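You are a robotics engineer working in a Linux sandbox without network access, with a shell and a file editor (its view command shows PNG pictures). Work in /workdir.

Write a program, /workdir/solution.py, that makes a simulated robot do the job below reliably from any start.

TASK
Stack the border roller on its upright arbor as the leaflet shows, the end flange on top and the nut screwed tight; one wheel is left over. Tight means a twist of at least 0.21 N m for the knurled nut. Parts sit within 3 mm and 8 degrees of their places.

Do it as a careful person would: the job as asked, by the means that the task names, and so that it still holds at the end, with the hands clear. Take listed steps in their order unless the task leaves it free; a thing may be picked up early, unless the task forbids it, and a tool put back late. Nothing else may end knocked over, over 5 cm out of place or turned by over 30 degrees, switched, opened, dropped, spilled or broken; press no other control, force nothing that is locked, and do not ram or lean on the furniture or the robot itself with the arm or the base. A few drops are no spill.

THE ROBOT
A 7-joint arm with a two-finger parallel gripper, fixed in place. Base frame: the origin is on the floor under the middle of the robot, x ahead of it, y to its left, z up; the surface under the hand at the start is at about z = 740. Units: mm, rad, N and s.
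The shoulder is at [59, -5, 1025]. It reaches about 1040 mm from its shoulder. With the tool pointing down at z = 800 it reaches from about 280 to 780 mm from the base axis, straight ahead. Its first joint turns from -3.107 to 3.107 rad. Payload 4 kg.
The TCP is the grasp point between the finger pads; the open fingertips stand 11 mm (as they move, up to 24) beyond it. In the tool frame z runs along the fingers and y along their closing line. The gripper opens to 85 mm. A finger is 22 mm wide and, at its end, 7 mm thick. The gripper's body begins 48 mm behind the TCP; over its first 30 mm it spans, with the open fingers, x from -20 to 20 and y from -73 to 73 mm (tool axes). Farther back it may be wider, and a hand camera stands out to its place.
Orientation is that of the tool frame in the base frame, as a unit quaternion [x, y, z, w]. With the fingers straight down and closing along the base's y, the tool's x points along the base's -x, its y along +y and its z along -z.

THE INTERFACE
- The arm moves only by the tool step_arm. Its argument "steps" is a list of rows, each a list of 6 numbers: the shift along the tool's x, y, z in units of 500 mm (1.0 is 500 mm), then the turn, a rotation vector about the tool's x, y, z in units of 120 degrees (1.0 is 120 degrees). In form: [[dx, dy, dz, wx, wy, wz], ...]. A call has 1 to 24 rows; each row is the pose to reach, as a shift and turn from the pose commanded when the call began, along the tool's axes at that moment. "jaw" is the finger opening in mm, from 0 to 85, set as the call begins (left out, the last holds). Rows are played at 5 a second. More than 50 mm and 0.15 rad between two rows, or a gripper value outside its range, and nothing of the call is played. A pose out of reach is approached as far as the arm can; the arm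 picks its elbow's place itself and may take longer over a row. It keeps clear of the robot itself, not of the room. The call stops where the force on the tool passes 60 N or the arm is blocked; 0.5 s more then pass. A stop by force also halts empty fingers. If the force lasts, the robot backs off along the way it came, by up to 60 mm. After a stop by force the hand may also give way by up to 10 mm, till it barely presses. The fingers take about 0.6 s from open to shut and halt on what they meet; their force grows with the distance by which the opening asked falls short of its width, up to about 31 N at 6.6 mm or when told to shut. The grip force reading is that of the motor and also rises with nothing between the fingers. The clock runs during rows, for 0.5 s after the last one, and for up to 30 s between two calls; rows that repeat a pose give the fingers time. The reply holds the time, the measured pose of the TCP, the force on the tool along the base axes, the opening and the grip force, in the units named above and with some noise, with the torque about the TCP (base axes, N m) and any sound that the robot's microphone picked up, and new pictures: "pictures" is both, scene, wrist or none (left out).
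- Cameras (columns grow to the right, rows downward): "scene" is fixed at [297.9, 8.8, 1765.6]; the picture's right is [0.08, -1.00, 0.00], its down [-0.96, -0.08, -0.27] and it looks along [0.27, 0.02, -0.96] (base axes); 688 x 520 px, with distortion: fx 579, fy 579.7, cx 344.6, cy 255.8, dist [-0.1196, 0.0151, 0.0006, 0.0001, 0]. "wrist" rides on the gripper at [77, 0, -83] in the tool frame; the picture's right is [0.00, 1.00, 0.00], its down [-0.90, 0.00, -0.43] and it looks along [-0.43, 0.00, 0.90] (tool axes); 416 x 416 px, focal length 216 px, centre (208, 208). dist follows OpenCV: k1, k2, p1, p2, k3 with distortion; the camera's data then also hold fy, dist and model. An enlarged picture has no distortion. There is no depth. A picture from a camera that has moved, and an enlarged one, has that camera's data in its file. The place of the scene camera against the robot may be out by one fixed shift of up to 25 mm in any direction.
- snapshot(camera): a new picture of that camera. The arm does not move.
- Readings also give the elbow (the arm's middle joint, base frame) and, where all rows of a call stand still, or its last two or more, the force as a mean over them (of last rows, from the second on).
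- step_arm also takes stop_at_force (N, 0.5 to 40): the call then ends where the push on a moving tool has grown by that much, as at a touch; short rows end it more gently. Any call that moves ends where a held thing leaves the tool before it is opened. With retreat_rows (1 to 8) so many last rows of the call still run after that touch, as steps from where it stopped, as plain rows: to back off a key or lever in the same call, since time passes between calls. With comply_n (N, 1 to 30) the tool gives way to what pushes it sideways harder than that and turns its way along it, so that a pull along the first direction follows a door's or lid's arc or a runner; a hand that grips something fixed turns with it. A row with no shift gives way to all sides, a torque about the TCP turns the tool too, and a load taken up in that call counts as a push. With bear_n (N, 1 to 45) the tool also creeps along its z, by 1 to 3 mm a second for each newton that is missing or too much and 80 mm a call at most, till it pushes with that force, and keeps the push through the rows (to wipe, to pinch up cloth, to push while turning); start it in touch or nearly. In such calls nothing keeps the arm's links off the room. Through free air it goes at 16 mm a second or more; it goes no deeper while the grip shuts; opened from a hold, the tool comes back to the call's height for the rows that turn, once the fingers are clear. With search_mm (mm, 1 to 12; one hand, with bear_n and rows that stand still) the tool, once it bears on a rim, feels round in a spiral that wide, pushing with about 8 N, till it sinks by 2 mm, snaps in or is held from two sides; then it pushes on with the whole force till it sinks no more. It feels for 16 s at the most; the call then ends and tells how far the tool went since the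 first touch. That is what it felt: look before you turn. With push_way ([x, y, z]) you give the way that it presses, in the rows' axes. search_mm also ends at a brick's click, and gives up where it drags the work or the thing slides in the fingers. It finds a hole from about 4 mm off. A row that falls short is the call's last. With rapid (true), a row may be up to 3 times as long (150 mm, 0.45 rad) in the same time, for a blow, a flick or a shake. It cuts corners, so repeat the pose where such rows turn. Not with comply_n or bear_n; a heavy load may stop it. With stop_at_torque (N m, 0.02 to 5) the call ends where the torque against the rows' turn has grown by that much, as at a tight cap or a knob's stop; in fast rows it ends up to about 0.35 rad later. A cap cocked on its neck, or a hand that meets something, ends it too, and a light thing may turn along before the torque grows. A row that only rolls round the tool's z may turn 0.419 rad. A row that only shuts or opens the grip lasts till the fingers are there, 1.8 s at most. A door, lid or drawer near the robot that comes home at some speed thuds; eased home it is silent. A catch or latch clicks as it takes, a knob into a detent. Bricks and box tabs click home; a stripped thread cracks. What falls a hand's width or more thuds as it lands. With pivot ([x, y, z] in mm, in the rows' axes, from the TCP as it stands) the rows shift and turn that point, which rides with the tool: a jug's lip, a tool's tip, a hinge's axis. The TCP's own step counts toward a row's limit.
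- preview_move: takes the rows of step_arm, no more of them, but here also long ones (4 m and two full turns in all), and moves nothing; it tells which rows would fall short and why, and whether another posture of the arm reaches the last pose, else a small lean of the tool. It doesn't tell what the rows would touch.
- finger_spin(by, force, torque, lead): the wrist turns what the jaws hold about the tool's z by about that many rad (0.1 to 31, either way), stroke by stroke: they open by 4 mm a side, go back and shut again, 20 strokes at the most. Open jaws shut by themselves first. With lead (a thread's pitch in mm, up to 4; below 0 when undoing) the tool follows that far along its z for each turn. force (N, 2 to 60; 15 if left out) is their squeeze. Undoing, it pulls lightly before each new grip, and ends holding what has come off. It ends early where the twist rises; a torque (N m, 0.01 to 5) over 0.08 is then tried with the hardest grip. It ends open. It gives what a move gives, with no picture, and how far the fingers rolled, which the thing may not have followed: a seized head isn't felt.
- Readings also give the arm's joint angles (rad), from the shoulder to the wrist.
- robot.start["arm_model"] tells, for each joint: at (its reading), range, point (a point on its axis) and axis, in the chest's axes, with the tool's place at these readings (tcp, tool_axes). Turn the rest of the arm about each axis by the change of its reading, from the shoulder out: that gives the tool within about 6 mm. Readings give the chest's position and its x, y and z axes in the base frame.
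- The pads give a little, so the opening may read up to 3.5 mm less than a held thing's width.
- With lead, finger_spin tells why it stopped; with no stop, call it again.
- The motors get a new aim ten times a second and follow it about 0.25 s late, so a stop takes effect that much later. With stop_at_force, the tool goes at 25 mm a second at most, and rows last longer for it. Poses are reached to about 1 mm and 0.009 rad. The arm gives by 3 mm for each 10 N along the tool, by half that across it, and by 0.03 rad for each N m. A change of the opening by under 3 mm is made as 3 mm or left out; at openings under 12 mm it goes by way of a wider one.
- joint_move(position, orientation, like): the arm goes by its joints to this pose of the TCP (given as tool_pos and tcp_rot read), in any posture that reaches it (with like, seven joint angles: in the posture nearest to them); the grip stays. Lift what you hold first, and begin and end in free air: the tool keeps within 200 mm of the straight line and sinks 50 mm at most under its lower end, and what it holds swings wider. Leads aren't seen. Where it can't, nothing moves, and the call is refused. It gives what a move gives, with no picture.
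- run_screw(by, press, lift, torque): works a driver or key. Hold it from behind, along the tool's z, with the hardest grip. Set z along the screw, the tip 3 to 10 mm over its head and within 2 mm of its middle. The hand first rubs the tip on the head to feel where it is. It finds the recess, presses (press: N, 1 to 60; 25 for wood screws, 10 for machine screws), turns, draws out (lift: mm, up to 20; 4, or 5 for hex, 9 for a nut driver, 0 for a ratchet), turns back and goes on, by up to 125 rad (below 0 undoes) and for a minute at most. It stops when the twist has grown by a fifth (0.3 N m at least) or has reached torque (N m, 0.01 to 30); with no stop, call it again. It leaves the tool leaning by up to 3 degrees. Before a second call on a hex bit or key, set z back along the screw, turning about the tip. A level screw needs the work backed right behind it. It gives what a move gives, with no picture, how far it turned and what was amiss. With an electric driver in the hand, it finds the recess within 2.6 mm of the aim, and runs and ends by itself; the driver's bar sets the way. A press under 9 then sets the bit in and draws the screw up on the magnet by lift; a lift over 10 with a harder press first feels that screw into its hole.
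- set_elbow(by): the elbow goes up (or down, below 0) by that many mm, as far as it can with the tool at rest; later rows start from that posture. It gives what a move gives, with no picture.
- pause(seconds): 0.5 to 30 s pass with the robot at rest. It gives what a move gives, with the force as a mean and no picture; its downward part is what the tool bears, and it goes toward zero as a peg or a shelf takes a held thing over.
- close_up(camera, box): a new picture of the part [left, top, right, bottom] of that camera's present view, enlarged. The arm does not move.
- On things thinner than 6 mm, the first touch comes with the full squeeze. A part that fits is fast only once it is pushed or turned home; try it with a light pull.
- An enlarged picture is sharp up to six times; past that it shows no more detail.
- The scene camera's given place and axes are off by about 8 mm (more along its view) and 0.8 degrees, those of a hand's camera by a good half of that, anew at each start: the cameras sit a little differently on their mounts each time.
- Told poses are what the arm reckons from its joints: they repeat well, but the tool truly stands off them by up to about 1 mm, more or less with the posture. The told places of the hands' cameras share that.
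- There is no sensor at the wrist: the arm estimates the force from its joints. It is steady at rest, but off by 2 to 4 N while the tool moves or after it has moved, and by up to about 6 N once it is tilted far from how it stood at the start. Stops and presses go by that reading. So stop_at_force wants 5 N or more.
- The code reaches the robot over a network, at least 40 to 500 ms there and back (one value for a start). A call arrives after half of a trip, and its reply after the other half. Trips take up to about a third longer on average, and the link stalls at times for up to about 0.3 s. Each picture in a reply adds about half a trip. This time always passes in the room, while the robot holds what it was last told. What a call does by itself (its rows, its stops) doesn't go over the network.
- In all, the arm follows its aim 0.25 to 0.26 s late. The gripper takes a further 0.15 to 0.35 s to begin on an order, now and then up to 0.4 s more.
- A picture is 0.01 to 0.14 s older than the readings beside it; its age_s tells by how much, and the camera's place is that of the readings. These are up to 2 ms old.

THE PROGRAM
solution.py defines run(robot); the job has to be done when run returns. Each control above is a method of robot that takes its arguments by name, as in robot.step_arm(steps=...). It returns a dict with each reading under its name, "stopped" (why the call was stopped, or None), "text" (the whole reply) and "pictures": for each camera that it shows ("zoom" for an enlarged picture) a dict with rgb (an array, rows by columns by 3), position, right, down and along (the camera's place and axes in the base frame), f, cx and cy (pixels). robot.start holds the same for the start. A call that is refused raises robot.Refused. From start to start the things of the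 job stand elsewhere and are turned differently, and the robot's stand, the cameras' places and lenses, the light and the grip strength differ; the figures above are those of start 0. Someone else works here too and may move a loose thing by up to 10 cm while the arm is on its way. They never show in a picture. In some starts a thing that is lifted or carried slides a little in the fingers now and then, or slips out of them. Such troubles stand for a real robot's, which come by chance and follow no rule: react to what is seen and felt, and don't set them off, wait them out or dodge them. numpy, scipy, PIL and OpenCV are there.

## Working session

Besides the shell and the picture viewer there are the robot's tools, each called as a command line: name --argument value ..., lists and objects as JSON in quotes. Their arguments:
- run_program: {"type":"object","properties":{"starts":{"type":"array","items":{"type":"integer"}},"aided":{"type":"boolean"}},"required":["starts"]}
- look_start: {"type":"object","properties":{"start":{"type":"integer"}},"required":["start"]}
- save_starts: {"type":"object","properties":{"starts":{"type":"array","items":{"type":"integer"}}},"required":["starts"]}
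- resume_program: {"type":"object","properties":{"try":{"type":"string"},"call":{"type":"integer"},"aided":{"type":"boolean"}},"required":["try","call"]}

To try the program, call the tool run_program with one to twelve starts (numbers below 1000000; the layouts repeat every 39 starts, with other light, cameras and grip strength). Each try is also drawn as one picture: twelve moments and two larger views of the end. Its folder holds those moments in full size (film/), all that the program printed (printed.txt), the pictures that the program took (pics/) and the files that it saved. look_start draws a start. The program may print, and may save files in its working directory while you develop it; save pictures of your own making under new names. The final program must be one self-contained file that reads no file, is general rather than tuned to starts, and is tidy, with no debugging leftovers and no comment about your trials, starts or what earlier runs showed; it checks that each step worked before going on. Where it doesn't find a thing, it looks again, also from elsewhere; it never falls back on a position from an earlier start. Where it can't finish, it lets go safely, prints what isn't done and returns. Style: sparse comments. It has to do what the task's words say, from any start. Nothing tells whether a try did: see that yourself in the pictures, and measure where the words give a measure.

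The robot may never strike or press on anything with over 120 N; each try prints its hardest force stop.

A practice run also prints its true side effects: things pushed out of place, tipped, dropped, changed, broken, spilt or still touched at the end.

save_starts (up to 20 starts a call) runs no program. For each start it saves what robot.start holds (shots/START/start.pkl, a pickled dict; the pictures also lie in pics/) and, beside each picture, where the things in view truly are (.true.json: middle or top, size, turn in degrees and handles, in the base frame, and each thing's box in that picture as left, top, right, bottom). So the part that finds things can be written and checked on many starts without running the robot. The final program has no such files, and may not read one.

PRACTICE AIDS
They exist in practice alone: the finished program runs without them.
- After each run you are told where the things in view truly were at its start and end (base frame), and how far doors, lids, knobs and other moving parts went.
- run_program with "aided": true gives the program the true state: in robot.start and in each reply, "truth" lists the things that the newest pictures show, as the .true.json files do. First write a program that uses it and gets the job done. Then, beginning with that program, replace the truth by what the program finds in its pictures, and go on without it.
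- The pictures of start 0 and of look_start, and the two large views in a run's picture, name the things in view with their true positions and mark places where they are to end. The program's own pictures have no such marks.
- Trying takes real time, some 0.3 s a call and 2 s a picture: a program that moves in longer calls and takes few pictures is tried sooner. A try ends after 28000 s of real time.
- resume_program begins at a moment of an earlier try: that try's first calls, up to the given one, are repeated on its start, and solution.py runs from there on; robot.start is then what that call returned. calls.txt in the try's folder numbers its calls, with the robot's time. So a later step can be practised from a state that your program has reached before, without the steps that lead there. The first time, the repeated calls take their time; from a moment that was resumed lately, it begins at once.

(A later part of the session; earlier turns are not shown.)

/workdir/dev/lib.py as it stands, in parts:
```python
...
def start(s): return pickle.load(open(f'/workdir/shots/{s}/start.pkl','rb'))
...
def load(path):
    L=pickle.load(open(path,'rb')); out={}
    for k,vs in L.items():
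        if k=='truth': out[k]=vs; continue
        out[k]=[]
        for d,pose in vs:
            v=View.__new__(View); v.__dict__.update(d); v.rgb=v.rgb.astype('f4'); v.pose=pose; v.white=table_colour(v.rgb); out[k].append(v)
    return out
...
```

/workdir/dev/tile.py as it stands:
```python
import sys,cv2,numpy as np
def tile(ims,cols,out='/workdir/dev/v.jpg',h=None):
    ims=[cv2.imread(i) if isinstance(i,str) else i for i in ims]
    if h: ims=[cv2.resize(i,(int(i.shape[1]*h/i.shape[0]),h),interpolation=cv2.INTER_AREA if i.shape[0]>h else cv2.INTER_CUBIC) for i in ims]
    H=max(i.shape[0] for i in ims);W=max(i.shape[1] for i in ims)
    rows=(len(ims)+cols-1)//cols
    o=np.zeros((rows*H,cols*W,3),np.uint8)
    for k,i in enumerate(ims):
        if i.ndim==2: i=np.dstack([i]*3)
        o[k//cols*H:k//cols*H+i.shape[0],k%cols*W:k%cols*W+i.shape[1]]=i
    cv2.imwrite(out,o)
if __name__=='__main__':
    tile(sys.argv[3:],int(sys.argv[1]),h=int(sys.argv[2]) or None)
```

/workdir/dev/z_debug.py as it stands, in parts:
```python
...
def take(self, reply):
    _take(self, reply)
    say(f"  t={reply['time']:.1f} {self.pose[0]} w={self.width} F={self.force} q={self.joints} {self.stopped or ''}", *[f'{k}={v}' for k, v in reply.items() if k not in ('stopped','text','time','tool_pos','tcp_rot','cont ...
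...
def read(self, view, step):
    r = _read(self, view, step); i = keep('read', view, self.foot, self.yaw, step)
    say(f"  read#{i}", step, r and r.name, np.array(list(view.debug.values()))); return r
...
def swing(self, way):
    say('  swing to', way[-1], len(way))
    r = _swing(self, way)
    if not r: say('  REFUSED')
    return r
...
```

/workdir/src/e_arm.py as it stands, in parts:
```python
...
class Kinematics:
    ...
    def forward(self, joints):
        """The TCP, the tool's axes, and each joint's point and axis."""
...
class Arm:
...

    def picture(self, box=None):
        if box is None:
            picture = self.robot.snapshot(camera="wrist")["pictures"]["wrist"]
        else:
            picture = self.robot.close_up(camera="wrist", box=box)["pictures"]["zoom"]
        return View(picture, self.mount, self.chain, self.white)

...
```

```bash
cd /workdir; cat src/g_job.py; cat dev/z_debug.py dev/sm.py build.sh
```

```text
SNUG, TIGHT = 0.25, 0.35
OVER_STUD = STUD_TOP + 45
LIFT = 45.0
STATIONS = (-160, -250), (-160, 250), (-110, 0), (30, 280), (30, -280), (-150, -520), (-150, 520), (60, 0), (-260, 0)
SIDES = (0, 25), (60, -25), (-60, -25), (0, -25), (120, -25), (-120, -25), (0, 70), (50, 70), (-50, 70), (0, 50), (90, 0)
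Hold = namedtuple("Hold", "part pose width tilt")  # the part as last seen, with the tool's pose and opening then


class Job:
    def __init__(self, robot):
        self.robot = robot
        self.arm = Arm(robot)
        self.bench = Bench(self.arm.kinematics)
        self.to_do = None
        self.hold = None
        self.let_go_at = None

    # Moving

    def plan_way(self, position, rot):
        """The lowest clear way there: its first and last point, its postures, and whether it is straight."""
        arm, kinematics = self.arm, self.arm.kinematics
        here, axes = arm.aim
        goal = kinematics.posture(position, rot)
        if goal is None or not self.bench.is_clear([goal], arm.width, 6):
            return None
        for straight, level in product((False, True), min(here[2], position[2]) + np.arange(0, 520, 40)):
            leave, arrive = at(here, max(here[2], level)), at(position, max(position[2], level))
            start = kinematics.solve(leave, axes, arm.joints) if leave[2] > here[2] else arm.joints
            if start is not None:
                way = kinematics.straight_way(start, (leave, axes), (arrive, rot)) if straight else kinematics.joint_way(start, (arrive, rot))
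                if way is not None and self.bench.is_clear(way, arm.width, 35):
                    return leave, arrive, way, straight
        return None

    def travel(self, position, rot):
        """Go up as far as needed, across, and down; False if there is no way or the arm was stopped."""
        for _ in range(4):
            plan = self.plan_way(position, rot)
            if plan is None:
                break
            leave, arrive, way, straight = plan
            if leave[2] > self.arm.aim[0][2]:
                self.go(leave + UP * 3)
                continue
            there = self.go(arrive, rot) if straight else self.arm.swing(way)
            self.check_hold()
            return there and (arrive[2] == position[2] or self.go(position, rot))
        return False

    def go(self, position, rot=None, **options):
        done = self.arm.move(position, rot, **options)
        self.check_hold()
        return done

    def rise_to(self, height):
        if self.arm.aim[0][2] < TABLE + height:
            self.go(at(self.arm.aim[0], TABLE + height))

    def look_from(self, camera, azimuth, tilt):
        rot = lean(azimuth, np.radians(tilt))
        return self.travel(camera - rot.apply(CAMERA_AT), rot)

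    # Looking

    def find_arbor(self):
        arm = self.arm
        guesses = [plate[1:3] for plate in find_plates(View(self.robot.start["pictures"]["scene"]))]
        for guess in guesses + list(600 * unit([0, -0.6, 0.6, -1.2, 1.2])[:, :2]):
            if not self.look_from(at(guess, TABLE + 460) - 50 * unit(bearing(guess)), bearing(guess), 15):
                continue
            view = arm.picture()
            for _, *plate in find_plates(view):
                arbor = Arbor(*plate)
                if arbor.sight(arm.close_up(arbor.foot + circle(12) * 85), [0, 1, 2, 3], WASHER_RADIUS, 16) >= 3:
                    arbor.fit()
                    self.bench.arbor, arm.white = arbor, view.white
                    return
        raise Trouble("the arbor was not found")

    def read_leaflet(self):
        """The wheels from the bottom up."""
        arm, arbor = self.arm, self.bench.arbor
        for aside, turn in ((0, 0), (80, -0.1), (-80, 0.1), (0, 0.5), (0, -0.5)):
            if not self.look_from(arbor.foot + spin(arbor.yaw).apply([-40, aside, 460]), arbor.yaw + turn, 58):
                continue
            leaflet = Leaflet.find(arm.picture(), arbor)
            if leaflet:
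                order = [leaflet.read(arm.close_up(leaflet.cell(step)), step) for step in range(1, 8)]
                if all(order) and sum(kind.height for kind in order) == BAR_TOP - COLLAR_TOP:
                    self.bench.leaflet = leaflet
                    return order
        raise Trouble("the leaflet could not be read")

    def gauge_arbor(self):
        """Sight the arbor from all round, which also tells how the camera sits on the hand."""
        arm, arbor = self.arm, self.bench.arbor
        views = [(-90, 0), (90, 0), (0, 0), (-45, 50), (45, 50), (0, 50), (-20, 30), (20, 30), (-60, 25), (60, 25)]
        studs = 0
        for count, (azimuth, tilt) in enumerate(np.radians(views), 1):
            if not self.travel(arbor.foot + UP * 245, lean(arbor.yaw + azimuth, tilt)):
                continue
            arbor.sight(arm.close_up(arbor.foot + circle(12) * 85), [0, 1, 2, 3], WASHER_RADIUS, 16 if count < 4 else 6)
            arm.mount = arbor.fit()
            if count >= 3:
                studs += arbor.sight(arm.close_up(arbor.foot + UP * STUD_TOP + circle(4) * 25), [4], STUD_RADIUS, 3)
                arm.mount = arbor.fit()
            if count >= 6 and studs >= 2 and np.median(np.abs(arbor.misfits())) < 0.25:
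                return
        raise Trouble("the arbor could not be measured")

    def parts_in(self, view):
        return [(score, part) for score, part in find_parts(view) if self.bench.on_table(view, part.top)]

    def survey(self):
        """Find the loose parts anew, from as many places as it takes to see all that are needed."""
        arm, bench = self.arm, self.bench
        known, views, found = bench.parts, [], []
        arm.grip(85)
        for count, (ahead, aside) in enumerate(STATIONS, 1):
            camera = bench.arbor.foot + spin(bench.arbor.yaw).apply([ahead, aside, 460])
            if self.look_from(camera, (bearing(camera) + bench.arbor.yaw) / 2, 15):
                for box in ([0, 0, 250, 250], [166, 0, 416, 250], [120, 170, 296, 346]):
                    views.append(arm.picture(box))
                    found += self.parts_in(views[-1])
            bench.parts = [part for _, part in distinct(found)]
            if count >= 3 and not bench.missing(self.to_do):
                break
        if bench.area is None:
            bench.area = Delaunay(np.array([part.top for part in bench.parts] + list(bench.arbor.foot + circle(4) * 130))[:, :2])
        else:
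            for index, part in enumerate(bench.parts):
                if not any(old.flat and old.kind is part.kind and old.gap(part.middle) < 8 for old in known):
                    bench.parts[index] = self.inspect([part.kind], part.middle, but=part) or part
        if bench.missing(self.to_do):
            self.search(views)
        askew = [part for part in bench.parts if not part.flat]
        bench.parts += [old for old in known if old.flat and any(old.gap(part.middle) < 50 for part in askew)
                        and all(old.kind is not part.kind or old.gap(part.middle) > 30 for part in bench.parts)]

    def search(self, views):
        """Look for missing parts at the likeliest of the blots in these views."""
        bench = self.bench
        near = bench.arbor.foot if self.let_go_at is None else self.let_go_at

        def promise(blot):
            strength, spot = blot
            doubts = [bench.room_at(spot) < 0, bench.area.find_simplex(spot[:2], tol=0.2) < 0]
            return strength * 0.3 ** sum(doubts) / (150 + np.linalg.norm((spot - near)[:2]))

        blots = [blot for view in views for blot in find_blots(view) if bench.on_table(view, blot[1])]
        spots = [spot for _, spot in sorted(blots, key=promise, reverse=True)]
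        for _ in range(6):
            if spots and bench.missing(self.to_do):
                spot = spots[0]
                bench.parts += filter(None, [self.inspect(bench.missing(self.to_do), spot)])
                spots = [other for other in spots if np.linalg.norm(other - spot) > 35]

    def inspect(self, kinds, spot, but=None):
        """Look at a spot from several sides for a part of one of these kinds, however it lies."""
        spot, views = at(spot, TABLE + 20), []
        for azimuth, tilt in np.radians(SIDES):
            rot = lean(bearing(spot) + azimuth, tilt)
            camera = spot - 270 * (rot * CAMERA_AXES).apply(UP)
            if len(views) < 4 and self.travel(camera - rot.apply(CAMERA_AT), rot):
                views.append(self.arm.close_up(spot + circle(12) * 70))
        for kind in kinds if views else ():
            part = find_pose(views, kind, spot)
            if part and self.bench.clearance(part.middle[None], but) > 0:
                return Part.lying(kind, part.top, part.rot) if part.flat else part
        return None

    def glance(self):
        """Bring the flat parts in view up to date, and return them."""
        askew = [part for part in self.bench.parts if not part.flat]
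        seen = [new for _, new in self.parts_in(self.arm.picture()) if all(new.gap(old.middle) > 30 for old in askew)]
        self.bench.parts = [old for old in self.bench.parts if all(old.gap(new.middle) > 30 for new in seen)] + seen
        return seen

    def measure(self, part, span, sway):
        view = self.arm.close_up(part.ring(part.kind.radius + span[0] + 8))
        self.bench.arbor.blank_out(view, part.top[2])
        return fit_face(view, part, span, sway)

    def threaded(self, kind, height):
        """A part of this kind on the arbor with its base at this height, as the arm reckons it."""
        arbor = self.bench.arbor
        return Part(kind, arbor.as_told(arbor.foot + UP * (height + kind.height), self.arm.chain), spin(arbor.yaw))

    def find_on_arbor(self, kind):
        """The part of this kind that is on the arbor above the stack, or None."""
        arm, arbor = self.arm, self.bench.arbor
        for turn in (0, 0.6, -0.6):
            if self.travel(arbor.foot + UP * OVER_STUD, lean(arbor.yaw + turn, tool_tilt(kind))):
                for height in np.arange(self.bench.stack_top + 4, STUD_TOP + 10, 24):
                    part = self.measure(self.threaded(kind, height), (5, 14), 0.02)
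                    if part:
                        return part
        return None

    # Holding

    def carried(self):
        return self.hold.part.moved(self.hold.pose, self.arm.pose)

    def over_arbor(self, part):
        return part.gap(self.bench.arbor.foot) < 10 and part.bottom[2] < TABLE + STUD_TOP - 3

    def check_hold(self):
        if self.hold and (self.arm.width < self.hold.width - 6 or "left the tool" in (self.arm.stopped or "")):
            raise Lost

    def in_hand(self):
        """The held part as it is seen now."""
        guess = self.carried()
        sway = 0.003 if guess.kind is NUT or self.over_arbor(guess) else 0.05
        part = self.measure(guess, (8, 8), sway) or self.measure(guess, (20, 20), 5 * sway)
        if part is None or abs(np.arccos(-part.axis @ self.arm.pose[1].apply(UP)) - self.hold.tilt) > 0.35:
            raise Lost
        self.hold = self.hold._replace(part=part, pose=self.arm.pose)
        return part

    def grasp(self, grip):
        """Take the part and lift it; False, with the hand back up, if it is not as it was seen."""
        arm, bench, part = self.arm, self.bench, grip.part
        width, across = 2 * part.kind.radius, grip.rot.apply([0, 1, 0])
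        hand, way_in = grip.rot.apply(hand_shape(width + SPARE)), unit_length(UP - across * across[2])
        arm.grip(width + SPARE)
        there = self.travel(grip.position + way_in * 130, grip.rot)
        bench.parts = [other for other in bench.parts if other.gap(part.middle) > 1]
        seen = self.glance() if there else []
        if part.flat or not there:
            part = next((new for new in seen if new.kind is part.kind and new.gap(part.middle) < 8), None)
        if part is None:
            return False
        bench.parts = [other for other in bench.parts if other.gap(part.middle) > 25]
        freedom = ((6, 0), 0.003) if part.flat else ((6, 6), 0.02)
        for rise, options in ((40, {}), (0, dict(stride=5, stop_at_force=8))):
            if part:
                position = grip.position + part.middle - grip.part.middle
                there = bench.clearance(position + hand) > -1 and self.go(position + way_in * rise, grip.rot, **options)
                part = there and self.measure(part, *freedom)
        if part:
            arm.grip(0)
        if not part or abs(arm.width - width) > 5:
            arm.grip(width + SPARE)
            self.go(grip.position + way_in * 130)
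            return False
        self.hold = Hold(part, arm.pose, arm.width, grip.tilt)
        self.go(arm.aim[0] + UP * LIFT)
        return True

    def let_go(self):
        part = self.carried()
        self.hold, self.let_go_at = None, part.middle
        self.arm.grip(2 * part.kind.radius + SPARE)

    def set_down(self):
        """Put what the fingers hold on the table, where it can be taken well."""
        part = self.carried()
        grip = self.bench.free_place(part, min(self.hold.tilt, LEANING))
        if not (grip and self.travel(grip.position + UP * LIFT, grip.rot)):
            raise Trouble(f"there is no free place for the {part.kind.name}")
        for stride, force in ((4, 8), (2, 10)):
            self.go(grip.position - UP, stride=stride, stop_at_force=force)
        self.let_go()
        self.bench.parts.append(grip.part)
        self.go(self.arm.aim[0] + UP * 80)

    def free_hand(self):
        """Let go without dropping anything: on the arbor, or else on the table."""
        if self.hold and not self.over_arbor(self.carried()):
            self.arm.grip(0)
            self.hold = self.hold._replace(width=self.arm.width)
            if self.arm.width > 5:
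                with suppress(Lost):
                    self.set_down()
        if self.hold:
            self.let_go()

    def fetch(self, kind):
        """Lift a part of this kind; one that can't be taken as the arbor needs it is moved first."""
        bench = self.bench
        for _ in range(8):
            grip = bench.best_grip(kind)
            if grip is None:
                self.survey()
            elif not self.grasp(grip):
                bench.failed_grips.append(grip)
                if kind in bench.missing(self.to_do):
                    self.survey()
            elif grip.tilt == tool_tilt(kind):
                return
            else:
                self.set_down()
        raise Trouble(f"no {kind.name} could be picked up")

    def bring_near(self):
        """Carry the held part low over the table to a free spot beside the arbor."""
        arm, bench = self.arm, self.bench
        here, rot = arm.aim
        away = at(here - bench.arbor.foot, 0)
        for distance in np.arange(120, np.linalg.norm(away) - 40, 20):
            spot = at(bench.arbor.foot, here[2]) + distance * away / np.linalg.norm(away)
            if bench.room_at(spot) > self.hold.part.kind.radius + 45 and arm.kinematics.reaches(spot + UP * 200, rot):
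                way = arm.kinematics.straight_way(arm.joints, arm.aim, (spot, rot))
                if way and bench.is_clear(way, arm.width, 12):
                    self.go(spot, stride=25)
                    return

    # Stacking

    def pose_on_arbor(self, part, height):
        """The tool's pose that has the held part level on the arbor's axis, its base at this height."""
        position, rot = self.arm.pose
        goal = self.threaded(part.kind, height)
        turn = -facing(part.rot.inv() * rot)
        if not part.kind.bore:
            turn -= wrap(turn, np.pi / 2)
        shift = goal.rot * spin(turn) * part.rot.inv()
        return goal.top + shift.apply(position - part.top), shift * rot

    def line_up(self, height, tolerance):
        """Bring the held part onto the arbor's axis at this height."""
        for _ in range(4):
            part = self.in_hand()
            position, rot = self.pose_on_arbor(part, height)
            shift, turn = position - self.arm.pose[0], rot * self.arm.pose[1].inv()
            if abs(shift[2]) < 2.5:
                if part.gap(self.threaded(part.kind, height).top) < tolerance and turn.magnitude() < 0.035:
                    return
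                position, rot = self.arm.aim[0] + shift, turn * self.arm.aim[1]
            self.go(position, rot, stride=15, stop_at_force=12)

    def thread(self, kind, seat):
        """Lower the held part over the arbor, as far as it will go towards its seat."""
        arm, mouth = self.arm, STUD_TOP if kind.bore else BAR_TOP
        self.bring_near()
        if not self.travel(*self.pose_on_arbor(self.in_hand(), OVER_STUD)):
            raise Lost
        self.line_up(STUD_TOP + 5, 0.5 if kind.bore else 1.0)
        for force in (10, 12, 14, 17, 20, 24):
            for goal, stride in ((mouth + 3, 5), (mouth - 10, 1.5), (seat + 3, 5), (seat - 1, 1.5)):
                drop = self.carried().bottom[2] - TABLE - max(goal, seat - 1)
                if drop > 1 and not self.go(arm.aim[0] - UP * drop, stride=stride, stop_at_force=force):
                    break
            height = self.in_hand().bottom[2] - TABLE
            if kind.bore and height > mouth - 4:
                arm.feel_down()
                self.check_hold()
                height = self.in_hand().bottom[2] - TABLE
            if height < seat + (4 if kind is NUT else 2.5):
                return
            if height > mouth - 8:
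                self.go(arm.aim[0] + UP * 6)
                self.line_up(height + 6, 0.4)

    def stack(self, kind):
        """Put a part of this kind on the arbor and see that it sits there."""
        bench = self.bench
        seat = THREAD_TOP if kind is NUT else bench.stack_top
        for _ in range(6):
            with suppress(Lost):
                self.fetch(kind)
                self.thread(kind, seat)
            part, low = None, self.hold and self.over_arbor(self.carried())
            self.free_hand()
            if low:
                part = self.measure(self.threaded(kind, seat), (1, 6), 0.003)
                self.rise_to(OVER_STUD)
            if part is None and np.linalg.norm((self.arm.pose[0] - bench.arbor.foot)[:2]) < 110:
                part = self.find_on_arbor(kind)
            if part is None:
                self.survey()
            elif part.bottom[2] < TABLE + seat + (4 if kind is NUT else 3):
                return
            else:
                bench.parts.append(part)
        raise Trouble(f"the {kind.name} does not go down the arbor")

    def screw_nut(self):
        arm, home = self.arm, self.bench.stack_top
        height = THREAD_TOP
        for _ in range(10):
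            if not self.go(*grip_pose(self.threaded(NUT, height), 0, 0), stride=5, stop_at_force=15):
                continue
            snug = arm.screw(12, SNUG)
            nut = self.measure(self.threaded(NUT, height), (0.5, 8), 0.003) or self.find_on_arbor(NUT)
            if nut is None:
                raise Trouble("the nut has come off the stud")
            height = np.clip(nut.bottom[2] - TABLE, home, THREAD_TOP)
            if snug and height > home + 3:
                arm.screw(-3, TIGHT)
            elif snug:
                arm.screw(1.5, TIGHT)
                if arm.screw(1.5, SNUG):
                    return
        raise Trouble("the nut does not come tight")

    def work(self):
        self.find_arbor()
        self.to_do = self.read_leaflet() + [FLANGE, NUT]
        self.gauge_arbor()
        self.survey()
        while self.to_do[0] is not NUT:
            self.stack(self.to_do[0])
            self.bench.stack_top += self.to_do.pop(0).height
        self.stack(NUT)
        self.screw_nut()

    def withdraw(self):
        with suppress(Trouble, self.robot.Refused):
            self.free_hand()
            self.arm.grip(max(self.arm.width, 50))
            self.rise_to(OVER_STUD + 80)


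def run(robot):
    job = Job(robot)
    try:
        job.work()
    except (Trouble, robot.Refused) as trouble:
        left = ", ".join(kind.name for kind in job.to_do) if job.to_do else "all parts"
        print(f"Not done: {left}; {trouble}")
    job.withdraw()


import pickle, traceback, time
np.set_printoptions(suppress=True, linewidth=200, precision=2)
LOG = []; OUT = open('trace.txt', 'w'); JOB = []
def say(*a):
    print(*a, file=OUT); OUT.flush()
def keep(tag, view, *extra):
    d = {k: v for k, v in view.__dict__.items() if k != 'debug'}; d['rgb'] = cv2.imencode('.png', np.nan_to_num(view.rgb).astype('u1'))[1]; d['nan'] = np.packbits(np.isnan(view.rgb[..., 0]))
    LOG.append((tag, d, extra)); return len(LOG) - 1
def P(p): return None if p is None else f"{p.kind.name[:6]} {p.top} yaw {np.degrees(bearing(p.rot.apply([1,0,0]))):.1f} tilt {np.degrees(p.tilt):.1f}"
_take = Arm.take
def take(self, reply):
    _take(self, reply)
    say(f"  t={reply['time']:.1f} {self.pose[0]} w={self.width} F={self.force} q={self.joints} {self.stopped or ''}", *[f'{k}={v}' for k, v in reply.items() if k not in ('stopped','text','time','tool_pos','tcp_rot','contact_force','torque','width','finger_force','joint angles','elbow','pictures','truth','_tool','chest position','chest axes','arm_model','mean force',"joints allow a turn about the tool's z of")])
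Arm.take = take
_fit = fit_face
def fit_face(view, part, span, sway):
    r = _fit(view, part, span, sway)
    i = keep('fit', view, (part.kind.name, part.top, part.rot), span, sway)
    q = view.debug[6]
    say(f"  fit#{i}", 'OK' if r else 'FAIL', P(q), 'moved', q.top - part.top, np.array(view.debug[:3]))
    return r
_find = find_parts
def find_parts(view):
    r = _find(view); i = keep('find', view)
    say(f"  find#{i}", [(p.kind.name[:3], round(float(s), 2), *p.top[:2].round().astype(int).tolist()) for s, p in r]); return r
_fp = find_pose
def find_pose(views, kind, spot):
    r = _fp(views, kind, spot); sc, g, v = find_pose.debug
    idx = [keep('side', v, kind.name, spot) for v in views]
    say(f"  pose#{idx}", spot, f'{sc:.2f}', 'OK' if r else 'NONE', P(r or g), (r or g).middle); return r
_read = Leaflet.read
def read(self, view, step):
    r = _read(self, view, step); i = keep('read', view, self.foot, self.yaw, step)
    say(f"  read#{i}", step, r and r.name, np.array(list(view.debug.values()))); return r
Leaflet.read = read
_lf = Leaflet.find.__func__
def lf(cls, view, arbor):
    r = _lf(cls, view, arbor); i = keep('leaflet', view, arbor.foot, arbor.yaw); say(f"  leaflet#{i}", view.debug, r and (r.foot, np.degrees(r.yaw))); return r
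Leaflet.find = classmethod(lf)
_sight = Arbor.sight
def sight(self, view, which, radius, span):
    r = _sight(self, view, which, radius, span); i = keep('sight', view, self.foot, self.yaw, which); say(f"  sight#{i}", which, r); return r
Arbor.sight = sight
def traced(name):
    f = getattr(Job, name)
    def g(self, *a, **k):
        show = [x.name if isinstance(x, Kind) else f"grip cost {x.cost:.2f} az {np.degrees(facing(x.rot)):.0f} tilt {np.degrees(x.tilt):.0f} {P(x.part)}" if isinstance(x, Grip) else x if isinstance(x, (int, float)) else '' for x in a]
        say('>', name, *show)
        try: r = f(self, *a, **k)
        except Lost:
            say('< LOST in', name); raise
        if name == 'gauge_arbor':
            b = self.bench.arbor; say('  arbor', b.foot, np.degrees(b.yaw), b.mount, np.degrees(b.offsets), np.abs(b.misfits()).mean())
        if name == 'survey': say('  parts', [P(p) for p in self.bench.parts])
        if r is False: say('<', name, r)
        return r
    setattr(Job, name, g)
for n, f in list(vars(Job).items()):
    if callable(f) and n not in ('__init__', 'go', 'check_hold', 'measure', 'parts_in', 'pose_for', 'pose_on_arbor', 'in_hand', 'look_from', 'work', 'travel', 'carried', 'over_arbor', 'threaded', 'rise_to', 'plan_way'): traced(n)
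_init = Job.__init__
def init(self, robot):
    JOB.append(self); _init(self, robot)
Job.__init__ = init
_run = run
def run(robot):
    try:
        _run(robot)
        if 'EXTRA' in globals(): EXTRA(robot, JOB[0])
    except Exception:
        print(traceback.format_exc()[-900:]); say(traceback.format_exc())
    pickle.dump(LOG, open('log.pkl', 'wb'))
_swing = Arm.swing
def swing(self, way):
    say('  swing to', way[-1], len(way))
    r = _swing(self, way)
    if not r: say('  REFUSED')
    return r
Arm.swing = swing
import sys,re,glob
for d in sorted(glob.glob(f'/workdir/runs/{sys.argv[1]}_start*')):
    T=open(d+'/trace.txt').read().split('\n'); print('==',d.split('/')[-1]); cur=''
    n=0
    for l in T:
        if l.startswith('> stack') or l.startswith('> screw'): cur=l[2:]
        m=re.search(r'moved \[([^\]]*)\]',l)
        big=m and max(abs(float(x)) for x in m.group(1).split())>3.5
        stop=l.startswith('  t=') and re.search(r'\] (\S*[a-z].*)$',l.split('q=')[1]) and 'rolled' not in l
        if 'FAIL' in l or 'REFUSED' in l or big or stop or l.startswith(('< grasp','< LOST in thread','< LOST in fetch','> find_on','> set_down','> inspect','Traceback')) or (l.startswith('> survey') and cur):
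            n+=1
            if n<=int(sys.argv[2]) : print('  ',cur[6:12],re.sub(r'q=\[[^\]]*\]','',l)[:170])
#!/bin/bash
cd /workdir; cat src/[a-y]_*.py "$@" > solution.py; python -c "import ast;ast.parse(open('solution.py').read())"; wc -l solution.py
```

```bash
cd /workdir; grep -n -B14 -A8 "t=212.7" runs/021_start6/trace.txt | cut -c1-220; grep -n "arbor \[" runs/021_start6/trace.txt; grep -n "leaflet#" runs/021_start6/trace.txt; tail -12 runs/021_start6/trace.txt | cut -c1-250
```

```text
125-  fit#38 OK diamon [639.46  70.94 770.  ] yaw -5.5 tilt 0.4 moved [0.29 0.15 0.  ] [1. 1. 1.]
126-  t=189.2 [632.9  72.3 763.1] w=55.7 F=[-0.4 -0.1 -1.2] q=[ 0.33  0.93 -0.    2.14 -0.55 -0.81  0.05] 
127-  t=190.4 [632.   72.1 808.5] w=55.7 F=[ 0.8  0.6 -1.6] q=[ 0.35  0.8   0.03  2.16 -0.6  -0.7   0.11] 
128-  fit#39 OK diamon [638.63  70.95 815.73] yaw -5.5 tilt 0.2 moved [0.07 0.21 0.33] [1.   0.98 1.  ]
129-  t=192.9 [631.8  72.6 851.2] w=55.7 F=[ 1.1 -1.  -2.3] q=[ 0.38  0.68  0.07  2.16 -0.67 -0.59  0.19] 
130-  t=197.9 [639.8  78.3 845.5] w=55.7 F=[ 0.9 -1.9 -3.4] q=[ 0.68  1.19  0.74  0.89 -0.04  1.49  1.21] 
131-  t=201.6 [639.9  79.1 776.8] w=55.7 F=[ 0.  -1.   2.7] q=[ 0.67  1.28  0.71  0.9  -0.05  1.4   1.15] 
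132-> let_go
133-  t=202.9 [639.8  78.8 775.6] w=72.5 F=[ 1.  -0.8 -0.3] q=[ 0.67  1.28  0.71  0.9  -0.05  1.4   1.15] 
134-  t=204.5 [639.7  78.9 876.1] w=72.5 F=[ 0.7 -1.4 -0.4] q=[ 0.68  1.15  0.75  0.87 -0.02  1.54  1.23] 
135-> grasp grip cost 0.66 az 38 tilt 50 zigzag [ 461.28 -157.62  762.  ] yaw -40.0 tilt 0.0
136-  t=205.6 [640.   79.  875.7] w=72.5 F=[ 0.8 -1.5 -0.4] q=[ 0.68  1.15  0.75  0.86 -0.02  1.54  1.23] 
137-  t=207.4 [640.   78.9 999.6] w=72.5 F=[ 1.  -1.4 -1. ] q=[0.63 1.04 0.75 0.66 0.04 1.79 1.33] 
138-  swing to [-0.91  0.59  0.1   2.1   1.95 -1.03 -0.53] 114
139:  t=212.7 [709.8 -59.5 926.9] w=78.5 F=[-9.   2.1  1.1] q=[0.1  0.66 0.07 1.45 0.44 0.67 0.53] the arm was blocked (hand on something outside); the commanded pose is now the measured one stops so far=1
140-  REFUSED
141-< grasp False
142-> grasp grip cost 2.50 az -24 tilt 50 knurle [ 647.02 -289.8   755.  ] yaw 0.0 tilt 0.0
143-  t=218.6 [700.9 -52.  925.2] w=58.1 F=[-26.8  12.4   1.6] q=[0.11 0.66 0.07 1.45 0.44 0.7  0.53]  stops so far=1
144-  t=220.3 [ 713.9  -62.2 1023.1] w=48.5 F=[ 0.6 -0.2 -1.6] q=[0.07 0.58 0.03 1.27 0.39 0.92 0.64]  stops so far=1
145-  swing to [-0.56  0.47 -0.1   1.9   0.11 -0.1  -0.04] 40
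146-  t=224.4 [ 637.6 -286.   977.1] w=48.5 F=[-0.7 -1.4 -2. ] q=[-0.57  0.47 -0.12  1.9   0.03 -0.1   0.04]  stops so far=1
147-  t=225.6 [ 638.4 -286.   898.5] w=48.5 F=[ 1.   1.1 -0.8] q=[-0.52  0.63 -0.04  1.98  0.1  -0.34 -0.02]  stops so far=1
45:  arbor [699.78 -48.06 740.34] 0.25862686436628024 [-0.2   0.53  0.04 -0.01  0.    0.  ] [ 0.    0.03 -0.04  0.14 -0.11 -0.2   0.  ] 0.07713436427471866
9:  leaflet#1 0.83215266 (array([ 897.97, -158.75,  740.  ]), np.float64(20.914505064914483))
  t=1922.6 [699.3 -48.4 944.8] w=47.3 F=[-1.3 -1.1 -0.4] q=[-0.08  0.9  -0.01  0.78  0.01  1.46  0.08]  stops so far=1
  t=1973.2 [700.3 -48.1 943.1] w=47.3 F=[-0.5 -2.9  0. ] q=[ 0.09  0.91  0.49  0.81 -0.38  1.48 -2.31]  stops so far=1 fingers rolled=12.008 strokes=5
  fit#296 OK knurle [700.36 -47.59 928.38] yaw 0.3 tilt 0.3 moved [ 0.96  1.04 -3.98] [1.   0.98 1.  ]
  t=1978.9 [699.3 -48.7 943.1] w=47.3 F=[ 0.2 -1.7 -0.2] q=[-0.08  0.9  -0.01  0.78  0.01  1.46  0.07]  stops so far=1
  t=1997.0 [700.1 -48.2 942.6] w=47.3 F=[ 0.7 -2.2  0.7] q=[ 0.01  0.91  0.27  0.77 -0.22  1.49 -1.3 ] the twist at the wrist rose to the torque asked for stops so far=1 fingers rolled=1.972 strokes=3
  fit#297 OK knurle [699.11 -47.13 927.74] yaw 0.3 tilt 0.2 moved [-0.33  1.68 -2.72] [1. 1. 1.]
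  t=2009.8 [700.  -48.6 942.6] w=47.3 F=[ 0.9 -2.2 -0.4] q=[ 0.03  0.91  0.31  0.78 -0.25  1.48 -1.5 ] the twist at the wrist rose to the torque asked for stops so far=1 fingers rolled=0.017 strokes=2
  t=2021.7 [700.1 -48.3 942.6] w=47.5 F=[ 0.8 -2.5  0.7] q=[ 0.03  0.91  0.31  0.78 -0.26  1.48 -1.52] the twist at the wrist rose to the torque asked for stops so far=1 fingers rolled=0.017 strokes=2
> withdraw
> free_hand
  t=2023.2 [700.1 -48.3 942.6] w=50.4 F=[ 0.8 -2.5  0.7] q=[ 0.03  0.91  0.31  0.78 -0.26  1.48 -1.52]  stops so far=1
  t=2025.4 [ 700.5  -48.7 1052.7] w=50.4 F=[-0.4 -2.1  0.4] q=[-0.03  0.95  0.31  0.32 -0.27  1.89 -1.58]  stops so far=1
```

```bash
cd /workdir; cat dev/lib.py | head -30; cat > dev/t1.py <<'E'
import pickle,glob,sys
exec(''.join(open(f).read() for f in sorted(glob.glob('/workdir/src/[a-y]_*.py'))))
np.set_printoptions(suppress=True, linewidth=200, precision=2)
st=pickle.load(open('/workdir/shots/6/start.pkl','rb'))
K=Kinematics(st)
q0=np.array([0.63,1.04,0.75,0.66,0.04,1.79,1.33]); q1=np.array([-0.91,0.59,0.1,2.1,1.95,-1.03,-0.53]); qm=np.array([0.1,0.66,0.07,1.45,0.44,0.67,0.53])
for s in np.linspace(0,1,11): print(round(s,1),K.forward(q0+s*(q1-q0))[0])
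print()
for s in np.linspace(0,3,13): print(round(s,2),K.forward(q0+s*(qm-q0))[0], q0+s*(qm-q0))
E
python dev/t1.py
```

```text
import glob,sys,pickle,json
sys.path.insert(0,'/workdir/dev')
from tile import tile
for f in sorted(glob.glob('/workdir/src/[a-y]_*.py')): exec(compile(open(f).read(),f,'exec'))
np.set_printoptions(suppress=True,linewidth=200,precision=2)
def start(s): return pickle.load(open(f'/workdir/shots/{s}/start.pkl','rb'))
def bgr(x): return np.ascontiguousarray(np.nan_to_num(x)[...,::-1].clip(0,255).astype('u1'))
def load(path):
    L=pickle.load(open(path,'rb')); out={}
    for k,vs in L.items():
        if k=='truth': out[k]=vs; continue
        out[k]=[]
        for d,pose in vs:
            v=View.__new__(View); v.__dict__.update(d); v.rgb=v.rgb.astype('f4'); v.pose=pose; v.white=table_colour(v.rgb); out[k].append(v)
    return out
import re
def session(s):
    "calibrated views of the collecting run"
    L=load(f'/workdir/runs/009_start{s}/log.pkl'); K=Kinematics(start(s))
    Q=[np.array(re.findall(r'\[([^\]]*)\]',l)[1].split(),float) for l in open(f'/workdir/runs/009_start{s}/printed.txt') if '[' in l][2:]
    for v,q in zip(L['plate'],Q): v.chain=K.forward(q)[2:]
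    for v,q in zip(L['stud'],Q[1:]): v.chain=K.forward(q)[2:]
    a=Arbor(*find_plates(L['plate'][0])[0][1:])
    for v in L['plate']: a.sight(v,[0,1,2,3],WASHER_RADIUS,16); a.fit()
    for v in L['stud']: a.sight(v,[4],STUD_RADIUS,3)
    a.fit()
    for k in ('survey','full','leaflet'):
        for v in L[k]: v.set_mount(a.mount)
    T=json.load(open(f'/workdir/shots/{s}/pics/000_scene.true.json'))['things']
    T+=[t for t in L['truth'] if not any(t['centre']==u['centre'] for u in T)]
0.0 [640.39  80.39 996.6 ]
0.1 [ 691.56  -57.65 1001.32]
0.2 [ 717.15 -187.9  1008.68]
0.3 [ 724.43 -298.26 1010.62]
0.4 [ 719.14 -380.88 1000.34]
0.5 [ 703.57 -430.48  975.05]
0.6 [ 677.24 -443.32  937.99]
0.7 [ 638.87 -417.89  898.41]
0.8 [ 588.05 -356.73  869.41]
0.9 [ 525.84 -267.91  864.17]
1.0 [ 454.4  -164.96  891.89]

0.0 [640.39  80.39 996.6 ] [0.63 1.04 0.75 0.66 0.04 1.79 1.33]
0.25 [672.25   8.39 970.58] [0.5  0.95 0.58 0.86 0.14 1.51 1.13]
0.5 [691.82 -41.32 946.21] [0.36 0.85 0.41 1.05 0.24 1.23 0.93]
0.75 [704.16 -63.38 929.47] [0.23 0.76 0.24 1.25 0.34 0.95 0.73]
1.0 [710.46 -56.1  925.95] [0.1  0.66 0.07 1.45 0.44 0.67 0.53]
1.25 [707.09 -21.24 938.93] [-0.03  0.57 -0.1   1.65  0.54  0.39  0.33]
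1.5 [686.7   36.29 967.4 ] [-0.17  0.47 -0.27  1.84  0.64  0.11  0.13]
1.75 [ 641.17  108.64 1005.3 ] [-0.3   0.38 -0.44  2.04  0.74 -0.17 -0.07]
2.0 [ 565.41  185.45 1043.18] [-0.43  0.28 -0.61  2.24  0.84 -0.45 -0.27]
2.25 [ 460.37  254.94 1072.39] [-0.56  0.19 -0.78  2.44  0.94 -0.73 -0.47]
2.5 [ 333.86  306.2  1089.98] [-0.7   0.09 -0.95  2.63  1.04 -1.01 -0.67]
2.75 [ 199.21  332.58 1101.29] [-0.83 -0.   -1.12  2.83  1.14 -1.29 -0.87]
3.0 [  72.79  334.79 1117.83] [-0.96 -0.1  -1.29  3.03  1.24 -1.57 -1.07]
```

```bash
cd /workdir; python - <<'E'
p='src/e_arm.py'; s=open(p).read()
old=s[s.index('    def swing(self, way):'):s.index('    def picture(self')]
new='''    def swing(self, way):
        """Go along this way by the joints, in pieces that the tool travels nearly straight; False if that fails."""
        track = np.array([self.kinematics.forward(joints)[0] for joints in way])
        position, rot = track[-1], Rot.from_matrix(self.kinematics.forward(way[-1])[1])
        if np.linalg.norm(track - np.linspace(track[0], position, len(way)), axis=1).max() < 90:
            with suppress(self.robot.Refused):
                self.take(self.robot.joint_move(position=position.tolist(), orientation=rot.as_quat().tolist(),
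                                                like=way[-1].tolist()))
                self.aim = self.pose if self.stopped else (position, rot)
                return not self.stopped
        half = len(way) // 2
        return half > 4 and self.swing(way[:half + 1]) and self.swing(way[half:])

'''
open(p,'w').write(s.replace(old,new))
E
./build.sh dev/z_debug.py
```

```text
1404 solution.py
```

run_program --starts '[2,3,4,9,10,11]'

```text
start 2: the program ran to its end; ended at 756 s after 345 calls; force stops 0; side effects: none; picture: runs/022_start2/film.png
truly, at the start (base frame, mm): stripe wheel middle [504.0, -44.0, 746.0], turned -140.0 degrees; zigzag wheel middle [715.0, 299.0, 751.0], turned -34.0 degrees; spacer wheel middle [736.0, -245.0, 746.0], turned -2.0 degrees; diamond wheel middle [467.0, 77.0, 755.0], turned 62.0 degrees; spacer wheel middle [574.0, 401.0, 746.0], turned -115.0 degrees; zigzag wheel middle [448.0, -239.0, 751.0], turned -173.0 degrees; stripe wheel middle [768.0, 98.0, 746.0], turned 139.0 degrees; end flange middle [632.0, -364.0, 745.0], turned -42.0 degrees; knurled nut middle [639.0, -160.0, 747.0], turned -15.0 degrees
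truly, at the end (base frame, mm): stripe wheel middle [650.0, 50.0, 786.0], turned -179.0 degrees; zigzag wheel middle [650.0, 50.0, 804.0], turned -90.0 degrees; diamond wheel middle [650.0, 50.0, 842.0], turned 1.0 degrees; zigzag wheel middle [650.0, 50.0, 879.0], turned -91.0 degrees; stripe wheel middle [650.0, 50.0, 897.0], turned 179.0 degrees; end flange middle [650.0, 50.0, 908.0], turned -16.0 degrees; knurled nut middle [650.0, 50.0, 920.0], turned -49.0 degrees; dot wheel middle [610.0, 275.0, 751.0], turned -85.0 degrees; leaflet middle [977.0, 25.0, 873.0], turned -99.0 degrees

start 3: the program ran to its end; ended at 1031 s after 438 calls; force stops 0; side effects: none; picture: runs/022_start3/film.png
truly, at the start (base frame, mm): stripe wheel middle [559.0, -138.0, 746.0], turned -56.0 degrees; zigzag wheel middle [736.0, 226.0, 751.0], turned 104.0 degrees; spacer wheel middle [648.0, -237.0, 746.0], turned 16.0 degrees; diamond wheel middle [498.0, 111.0, 755.0], turned -62.0 degrees; spacer wheel middle [644.0, 340.0, 746.0], turned 172.0 degrees; zigzag wheel middle [395.0, -98.0, 751.0], turned 170.0 degrees; stripe wheel middle [637.0, 158.0, 746.0], turned 174.0 degrees; end flange middle [380.0, 10.0, 745.0], turned -110.0 degrees; knurled nut middle [578.0, -373.0, 747.0], turned 108.0 degrees
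truly, at the end (base frame, mm): stripe wheel middle [600.0, 0.0, 897.0], turned -92.0 degrees; zigzag wheel middle [600.0, 0.0, 804.0], turned 90.0 degrees; spacer wheel middle [600.0, 0.0, 862.0], turned -2.0 degrees; diamond wheel middle [600.0, 0.0, 842.0], turned -90.0 degrees; spacer wheel middle [600.0, 0.0, 821.0], turned 180.0 degrees; zigzag wheel middle [600.0, 0.0, 879.0], turned -90.0 degrees; stripe wheel middle [600.0, 0.0, 786.0], turned -180.0 degrees; end flange middle [600.0, 0.0, 908.0], turned 170.0 degrees; knurled nut middle [600.0, 0.0, 920.0], turned 91.0 degrees; dot wheel middle [560.0, 225.0, 751.0], turned -85.0 degrees; leaflet middle [906.0, -116.0, 873.0], turned -95.0 degrees

start 4: the program ran to its end; ended at 793 s after 390 calls; force stops 0; side effects: none; picture: runs/022_start4/film.png
truly, at the start (base frame, mm): stripe wheel middle [657.0, -127.0, 746.0], turned -123.0 degrees; zigzag wheel middle [826.0, 189.0, 751.0], turned 163.0 degrees; spacer wheel middle [647.0, -250.0, 746.0], turned 108.0 degrees; diamond wheel middle [550.0, -12.0, 755.0], turned -57.0 degrees; spacer wheel middle [493.0, 319.0, 746.0], turned 40.0 degrees; zigzag wheel middle [485.0, -128.0, 751.0], turned -138.0 degrees; stripe wheel middle [779.0, 86.0, 746.0], turned -1.0 degrees; end flange middle [790.0, -322.0, 745.0], turned -60.0 degrees; knurled nut middle [739.0, -146.0, 747.0], turned -164.0 degrees; dot wheel middle [610.0, 225.0, 751.0], turned -85.0 degrees
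truly, at the end (base frame, mm): stripe wheel middle [650.0, 0.0, 896.0], turned -92.0 degrees; zigzag wheel middle [650.0, -1.0, 804.0], turned -180.0 degrees; diamond wheel middle [650.0, 0.0, 842.0], turned -1.0 degrees; zigzag wheel middle [650.0, 0.0, 879.0], turned 180.0 degrees; stripe wheel middle [650.0, 0.0, 786.0], turned 1.0 degrees; end flange middle [650.0, -1.0, 908.0], turned -39.0 degrees; knurled nut middle [650.0, 0.0, 920.0], turned 138.0 degrees; dot wheel middle [610.0, 225.0, 751.0], turned -85.0 degrees; leaflet middle [959.0, -85.0, 873.0], turned -94.0 degrees

start 9: the program ran to its end; ended at 698 s after 312 calls; force stops 0; side effects: none; picture: runs/022_start9/film.png
truly, at the start (base frame, mm): stripe wheel middle [248.0, -550.0, 746.0], turned 13.0 degrees; zigzag wheel middle [710.0, -373.0, 751.0], turned -5.0 degrees; spacer wheel middle [324.0, -648.0, 746.0], turned 128.0 degrees; diamond wheel middle [398.0, -381.0, 755.0], turned 129.0 degrees; spacer wheel middle [646.0, -224.0, 746.0], turned 85.0 degrees; zigzag wheel middle [211.0, -651.0, 751.0], turned -170.0 degrees; stripe wheel middle [648.0, -447.0, 746.0], turned 50.0 degrees; end flange middle [139.0, -483.0, 745.0], turned 142.0 degrees; knurled nut middle [392.0, -603.0, 747.0], turned -89.0 degrees; dot wheel middle [555.0, -308.0, 751.0], turned -130.0 degrees
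truly, at the end (base frame, mm): stripe wheel middle [424.0, -495.0, 896.0], turned 43.0 degrees; zigzag wheel middle [424.0, -495.0, 879.0], turned -47.0 degrees; diamond wheel middle [424.0, -495.0, 842.0], turned 44.0 degrees; zigzag wheel middle [424.0, -495.0, 804.0], turned -135.0 degrees; stripe wheel middle [424.0, -495.0, 786.0], turned 45.0 degrees; end flange middle [424.0, -496.0, 908.0], turned 131.0 degrees; knurled nut middle [424.0, -495.0, 920.0], turned 154.0 degrees; leaflet middle [677.0, -664.0, 873.0], turned -139.0 degrees; dot wheel middle [555.0, -308.0, 751.0], turned -130.0 degrees

start 10: the program ran to its end; ended at 1137 s after 633 calls; force stops 1, the hardest at 62 N; side effects: none; picture: runs/022_start10/film.png
truly, at the start (base frame, mm): stripe wheel middle [458.0, -112.0, 746.0], turned -79.0 degrees; zigzag wheel middle [716.0, 139.0, 751.0], turned -150.0 degrees; spacer wheel middle [716.0, -317.0, 746.0], turned -47.0 degrees; diamond wheel middle [618.0, 84.0, 755.0], turned -63.0 degrees; spacer wheel middle [755.0, 251.0, 746.0], turned 60.0 degrees; zigzag wheel middle [586.0, -293.0, 751.0], turned 41.0 degrees; stripe wheel middle [773.0, 27.0, 746.0], turned -147.0 degrees; end flange middle [619.0, -422.0, 745.0], turned -53.0 degrees; knurled nut middle [536.0, -72.0, 747.0], turned -75.0 degrees
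truly, at the end (base frame, mm): stripe wheel middle [650.0, -50.0, 786.0], turned -90.0 degrees; zigzag wheel middle [650.0, -50.0, 879.0], turned 178.0 degrees; diamond wheel middle [650.0, -50.0, 841.0], turned -91.0 degrees; zigzag wheel middle [650.0, -50.0, 804.0], turned 90.0 degrees; stripe wheel middle [650.0, -50.0, 896.0], turned -92.0 degrees; end flange middle [649.0, -51.0, 908.0], turned 19.0 degrees; knurled nut middle [650.0, -50.0, 920.0], turned -112.0 degrees; leaflet middle [943.0, -65.0, 873.0], turned -95.0 degrees; dot wheel middle [610.0, 175.0, 751.0], turned -85.0 degrees

start 11: the program ran to its end; ended at 677 s after 328 calls; force stops 0; side effects: none; picture: runs/022_start11/film.png
truly, at the start (base frame, mm): stripe wheel middle [697.0, -192.0, 746.0], turned 29.0 degrees; zigzag wheel middle [754.0, 263.0, 751.0], turned -69.0 degrees; spacer wheel middle [774.0, -251.0, 746.0], turned -173.0 degrees; diamond wheel middle [599.0, 80.0, 755.0], turned -68.0 degrees; spacer wheel middle [533.0, 173.0, 746.0], turned 154.0 degrees; zigzag wheel middle [686.0, -288.0, 751.0], turned -68.0 degrees; stripe wheel middle [774.0, 74.0, 746.0], turned -38.0 degrees; end flange middle [562.0, -367.0, 745.0], turned -89.0 degrees; knurled nut middle [477.0, -327.0, 747.0], turned 45.0 degrees
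truly, at the end (base frame, mm): stripe wheel middle [650.0, -50.0, 896.0], turned -2.0 degrees; zigzag wheel middle [650.0, -50.0, 804.0], turned -90.0 degrees; diamond wheel middle [650.0, -50.0, 842.0], turned -91.0 degrees; zigzag wheel middle [650.0, -50.0, 879.0], turned -92.0 degrees; stripe wheel middle [650.0, -50.0, 786.0], turned 0.0 degrees; end flange middle [650.0, -50.0, 908.0], turned -56.0 degrees; knurled nut middle [650.0, -50.0, 920.0], turned 12.0 degrees; leaflet middle [946.0, -72.0, 873.0], turned -87.0 degrees; dot wheel middle [610.0, 175.0, 751.0], turned -85.0 degrees
```

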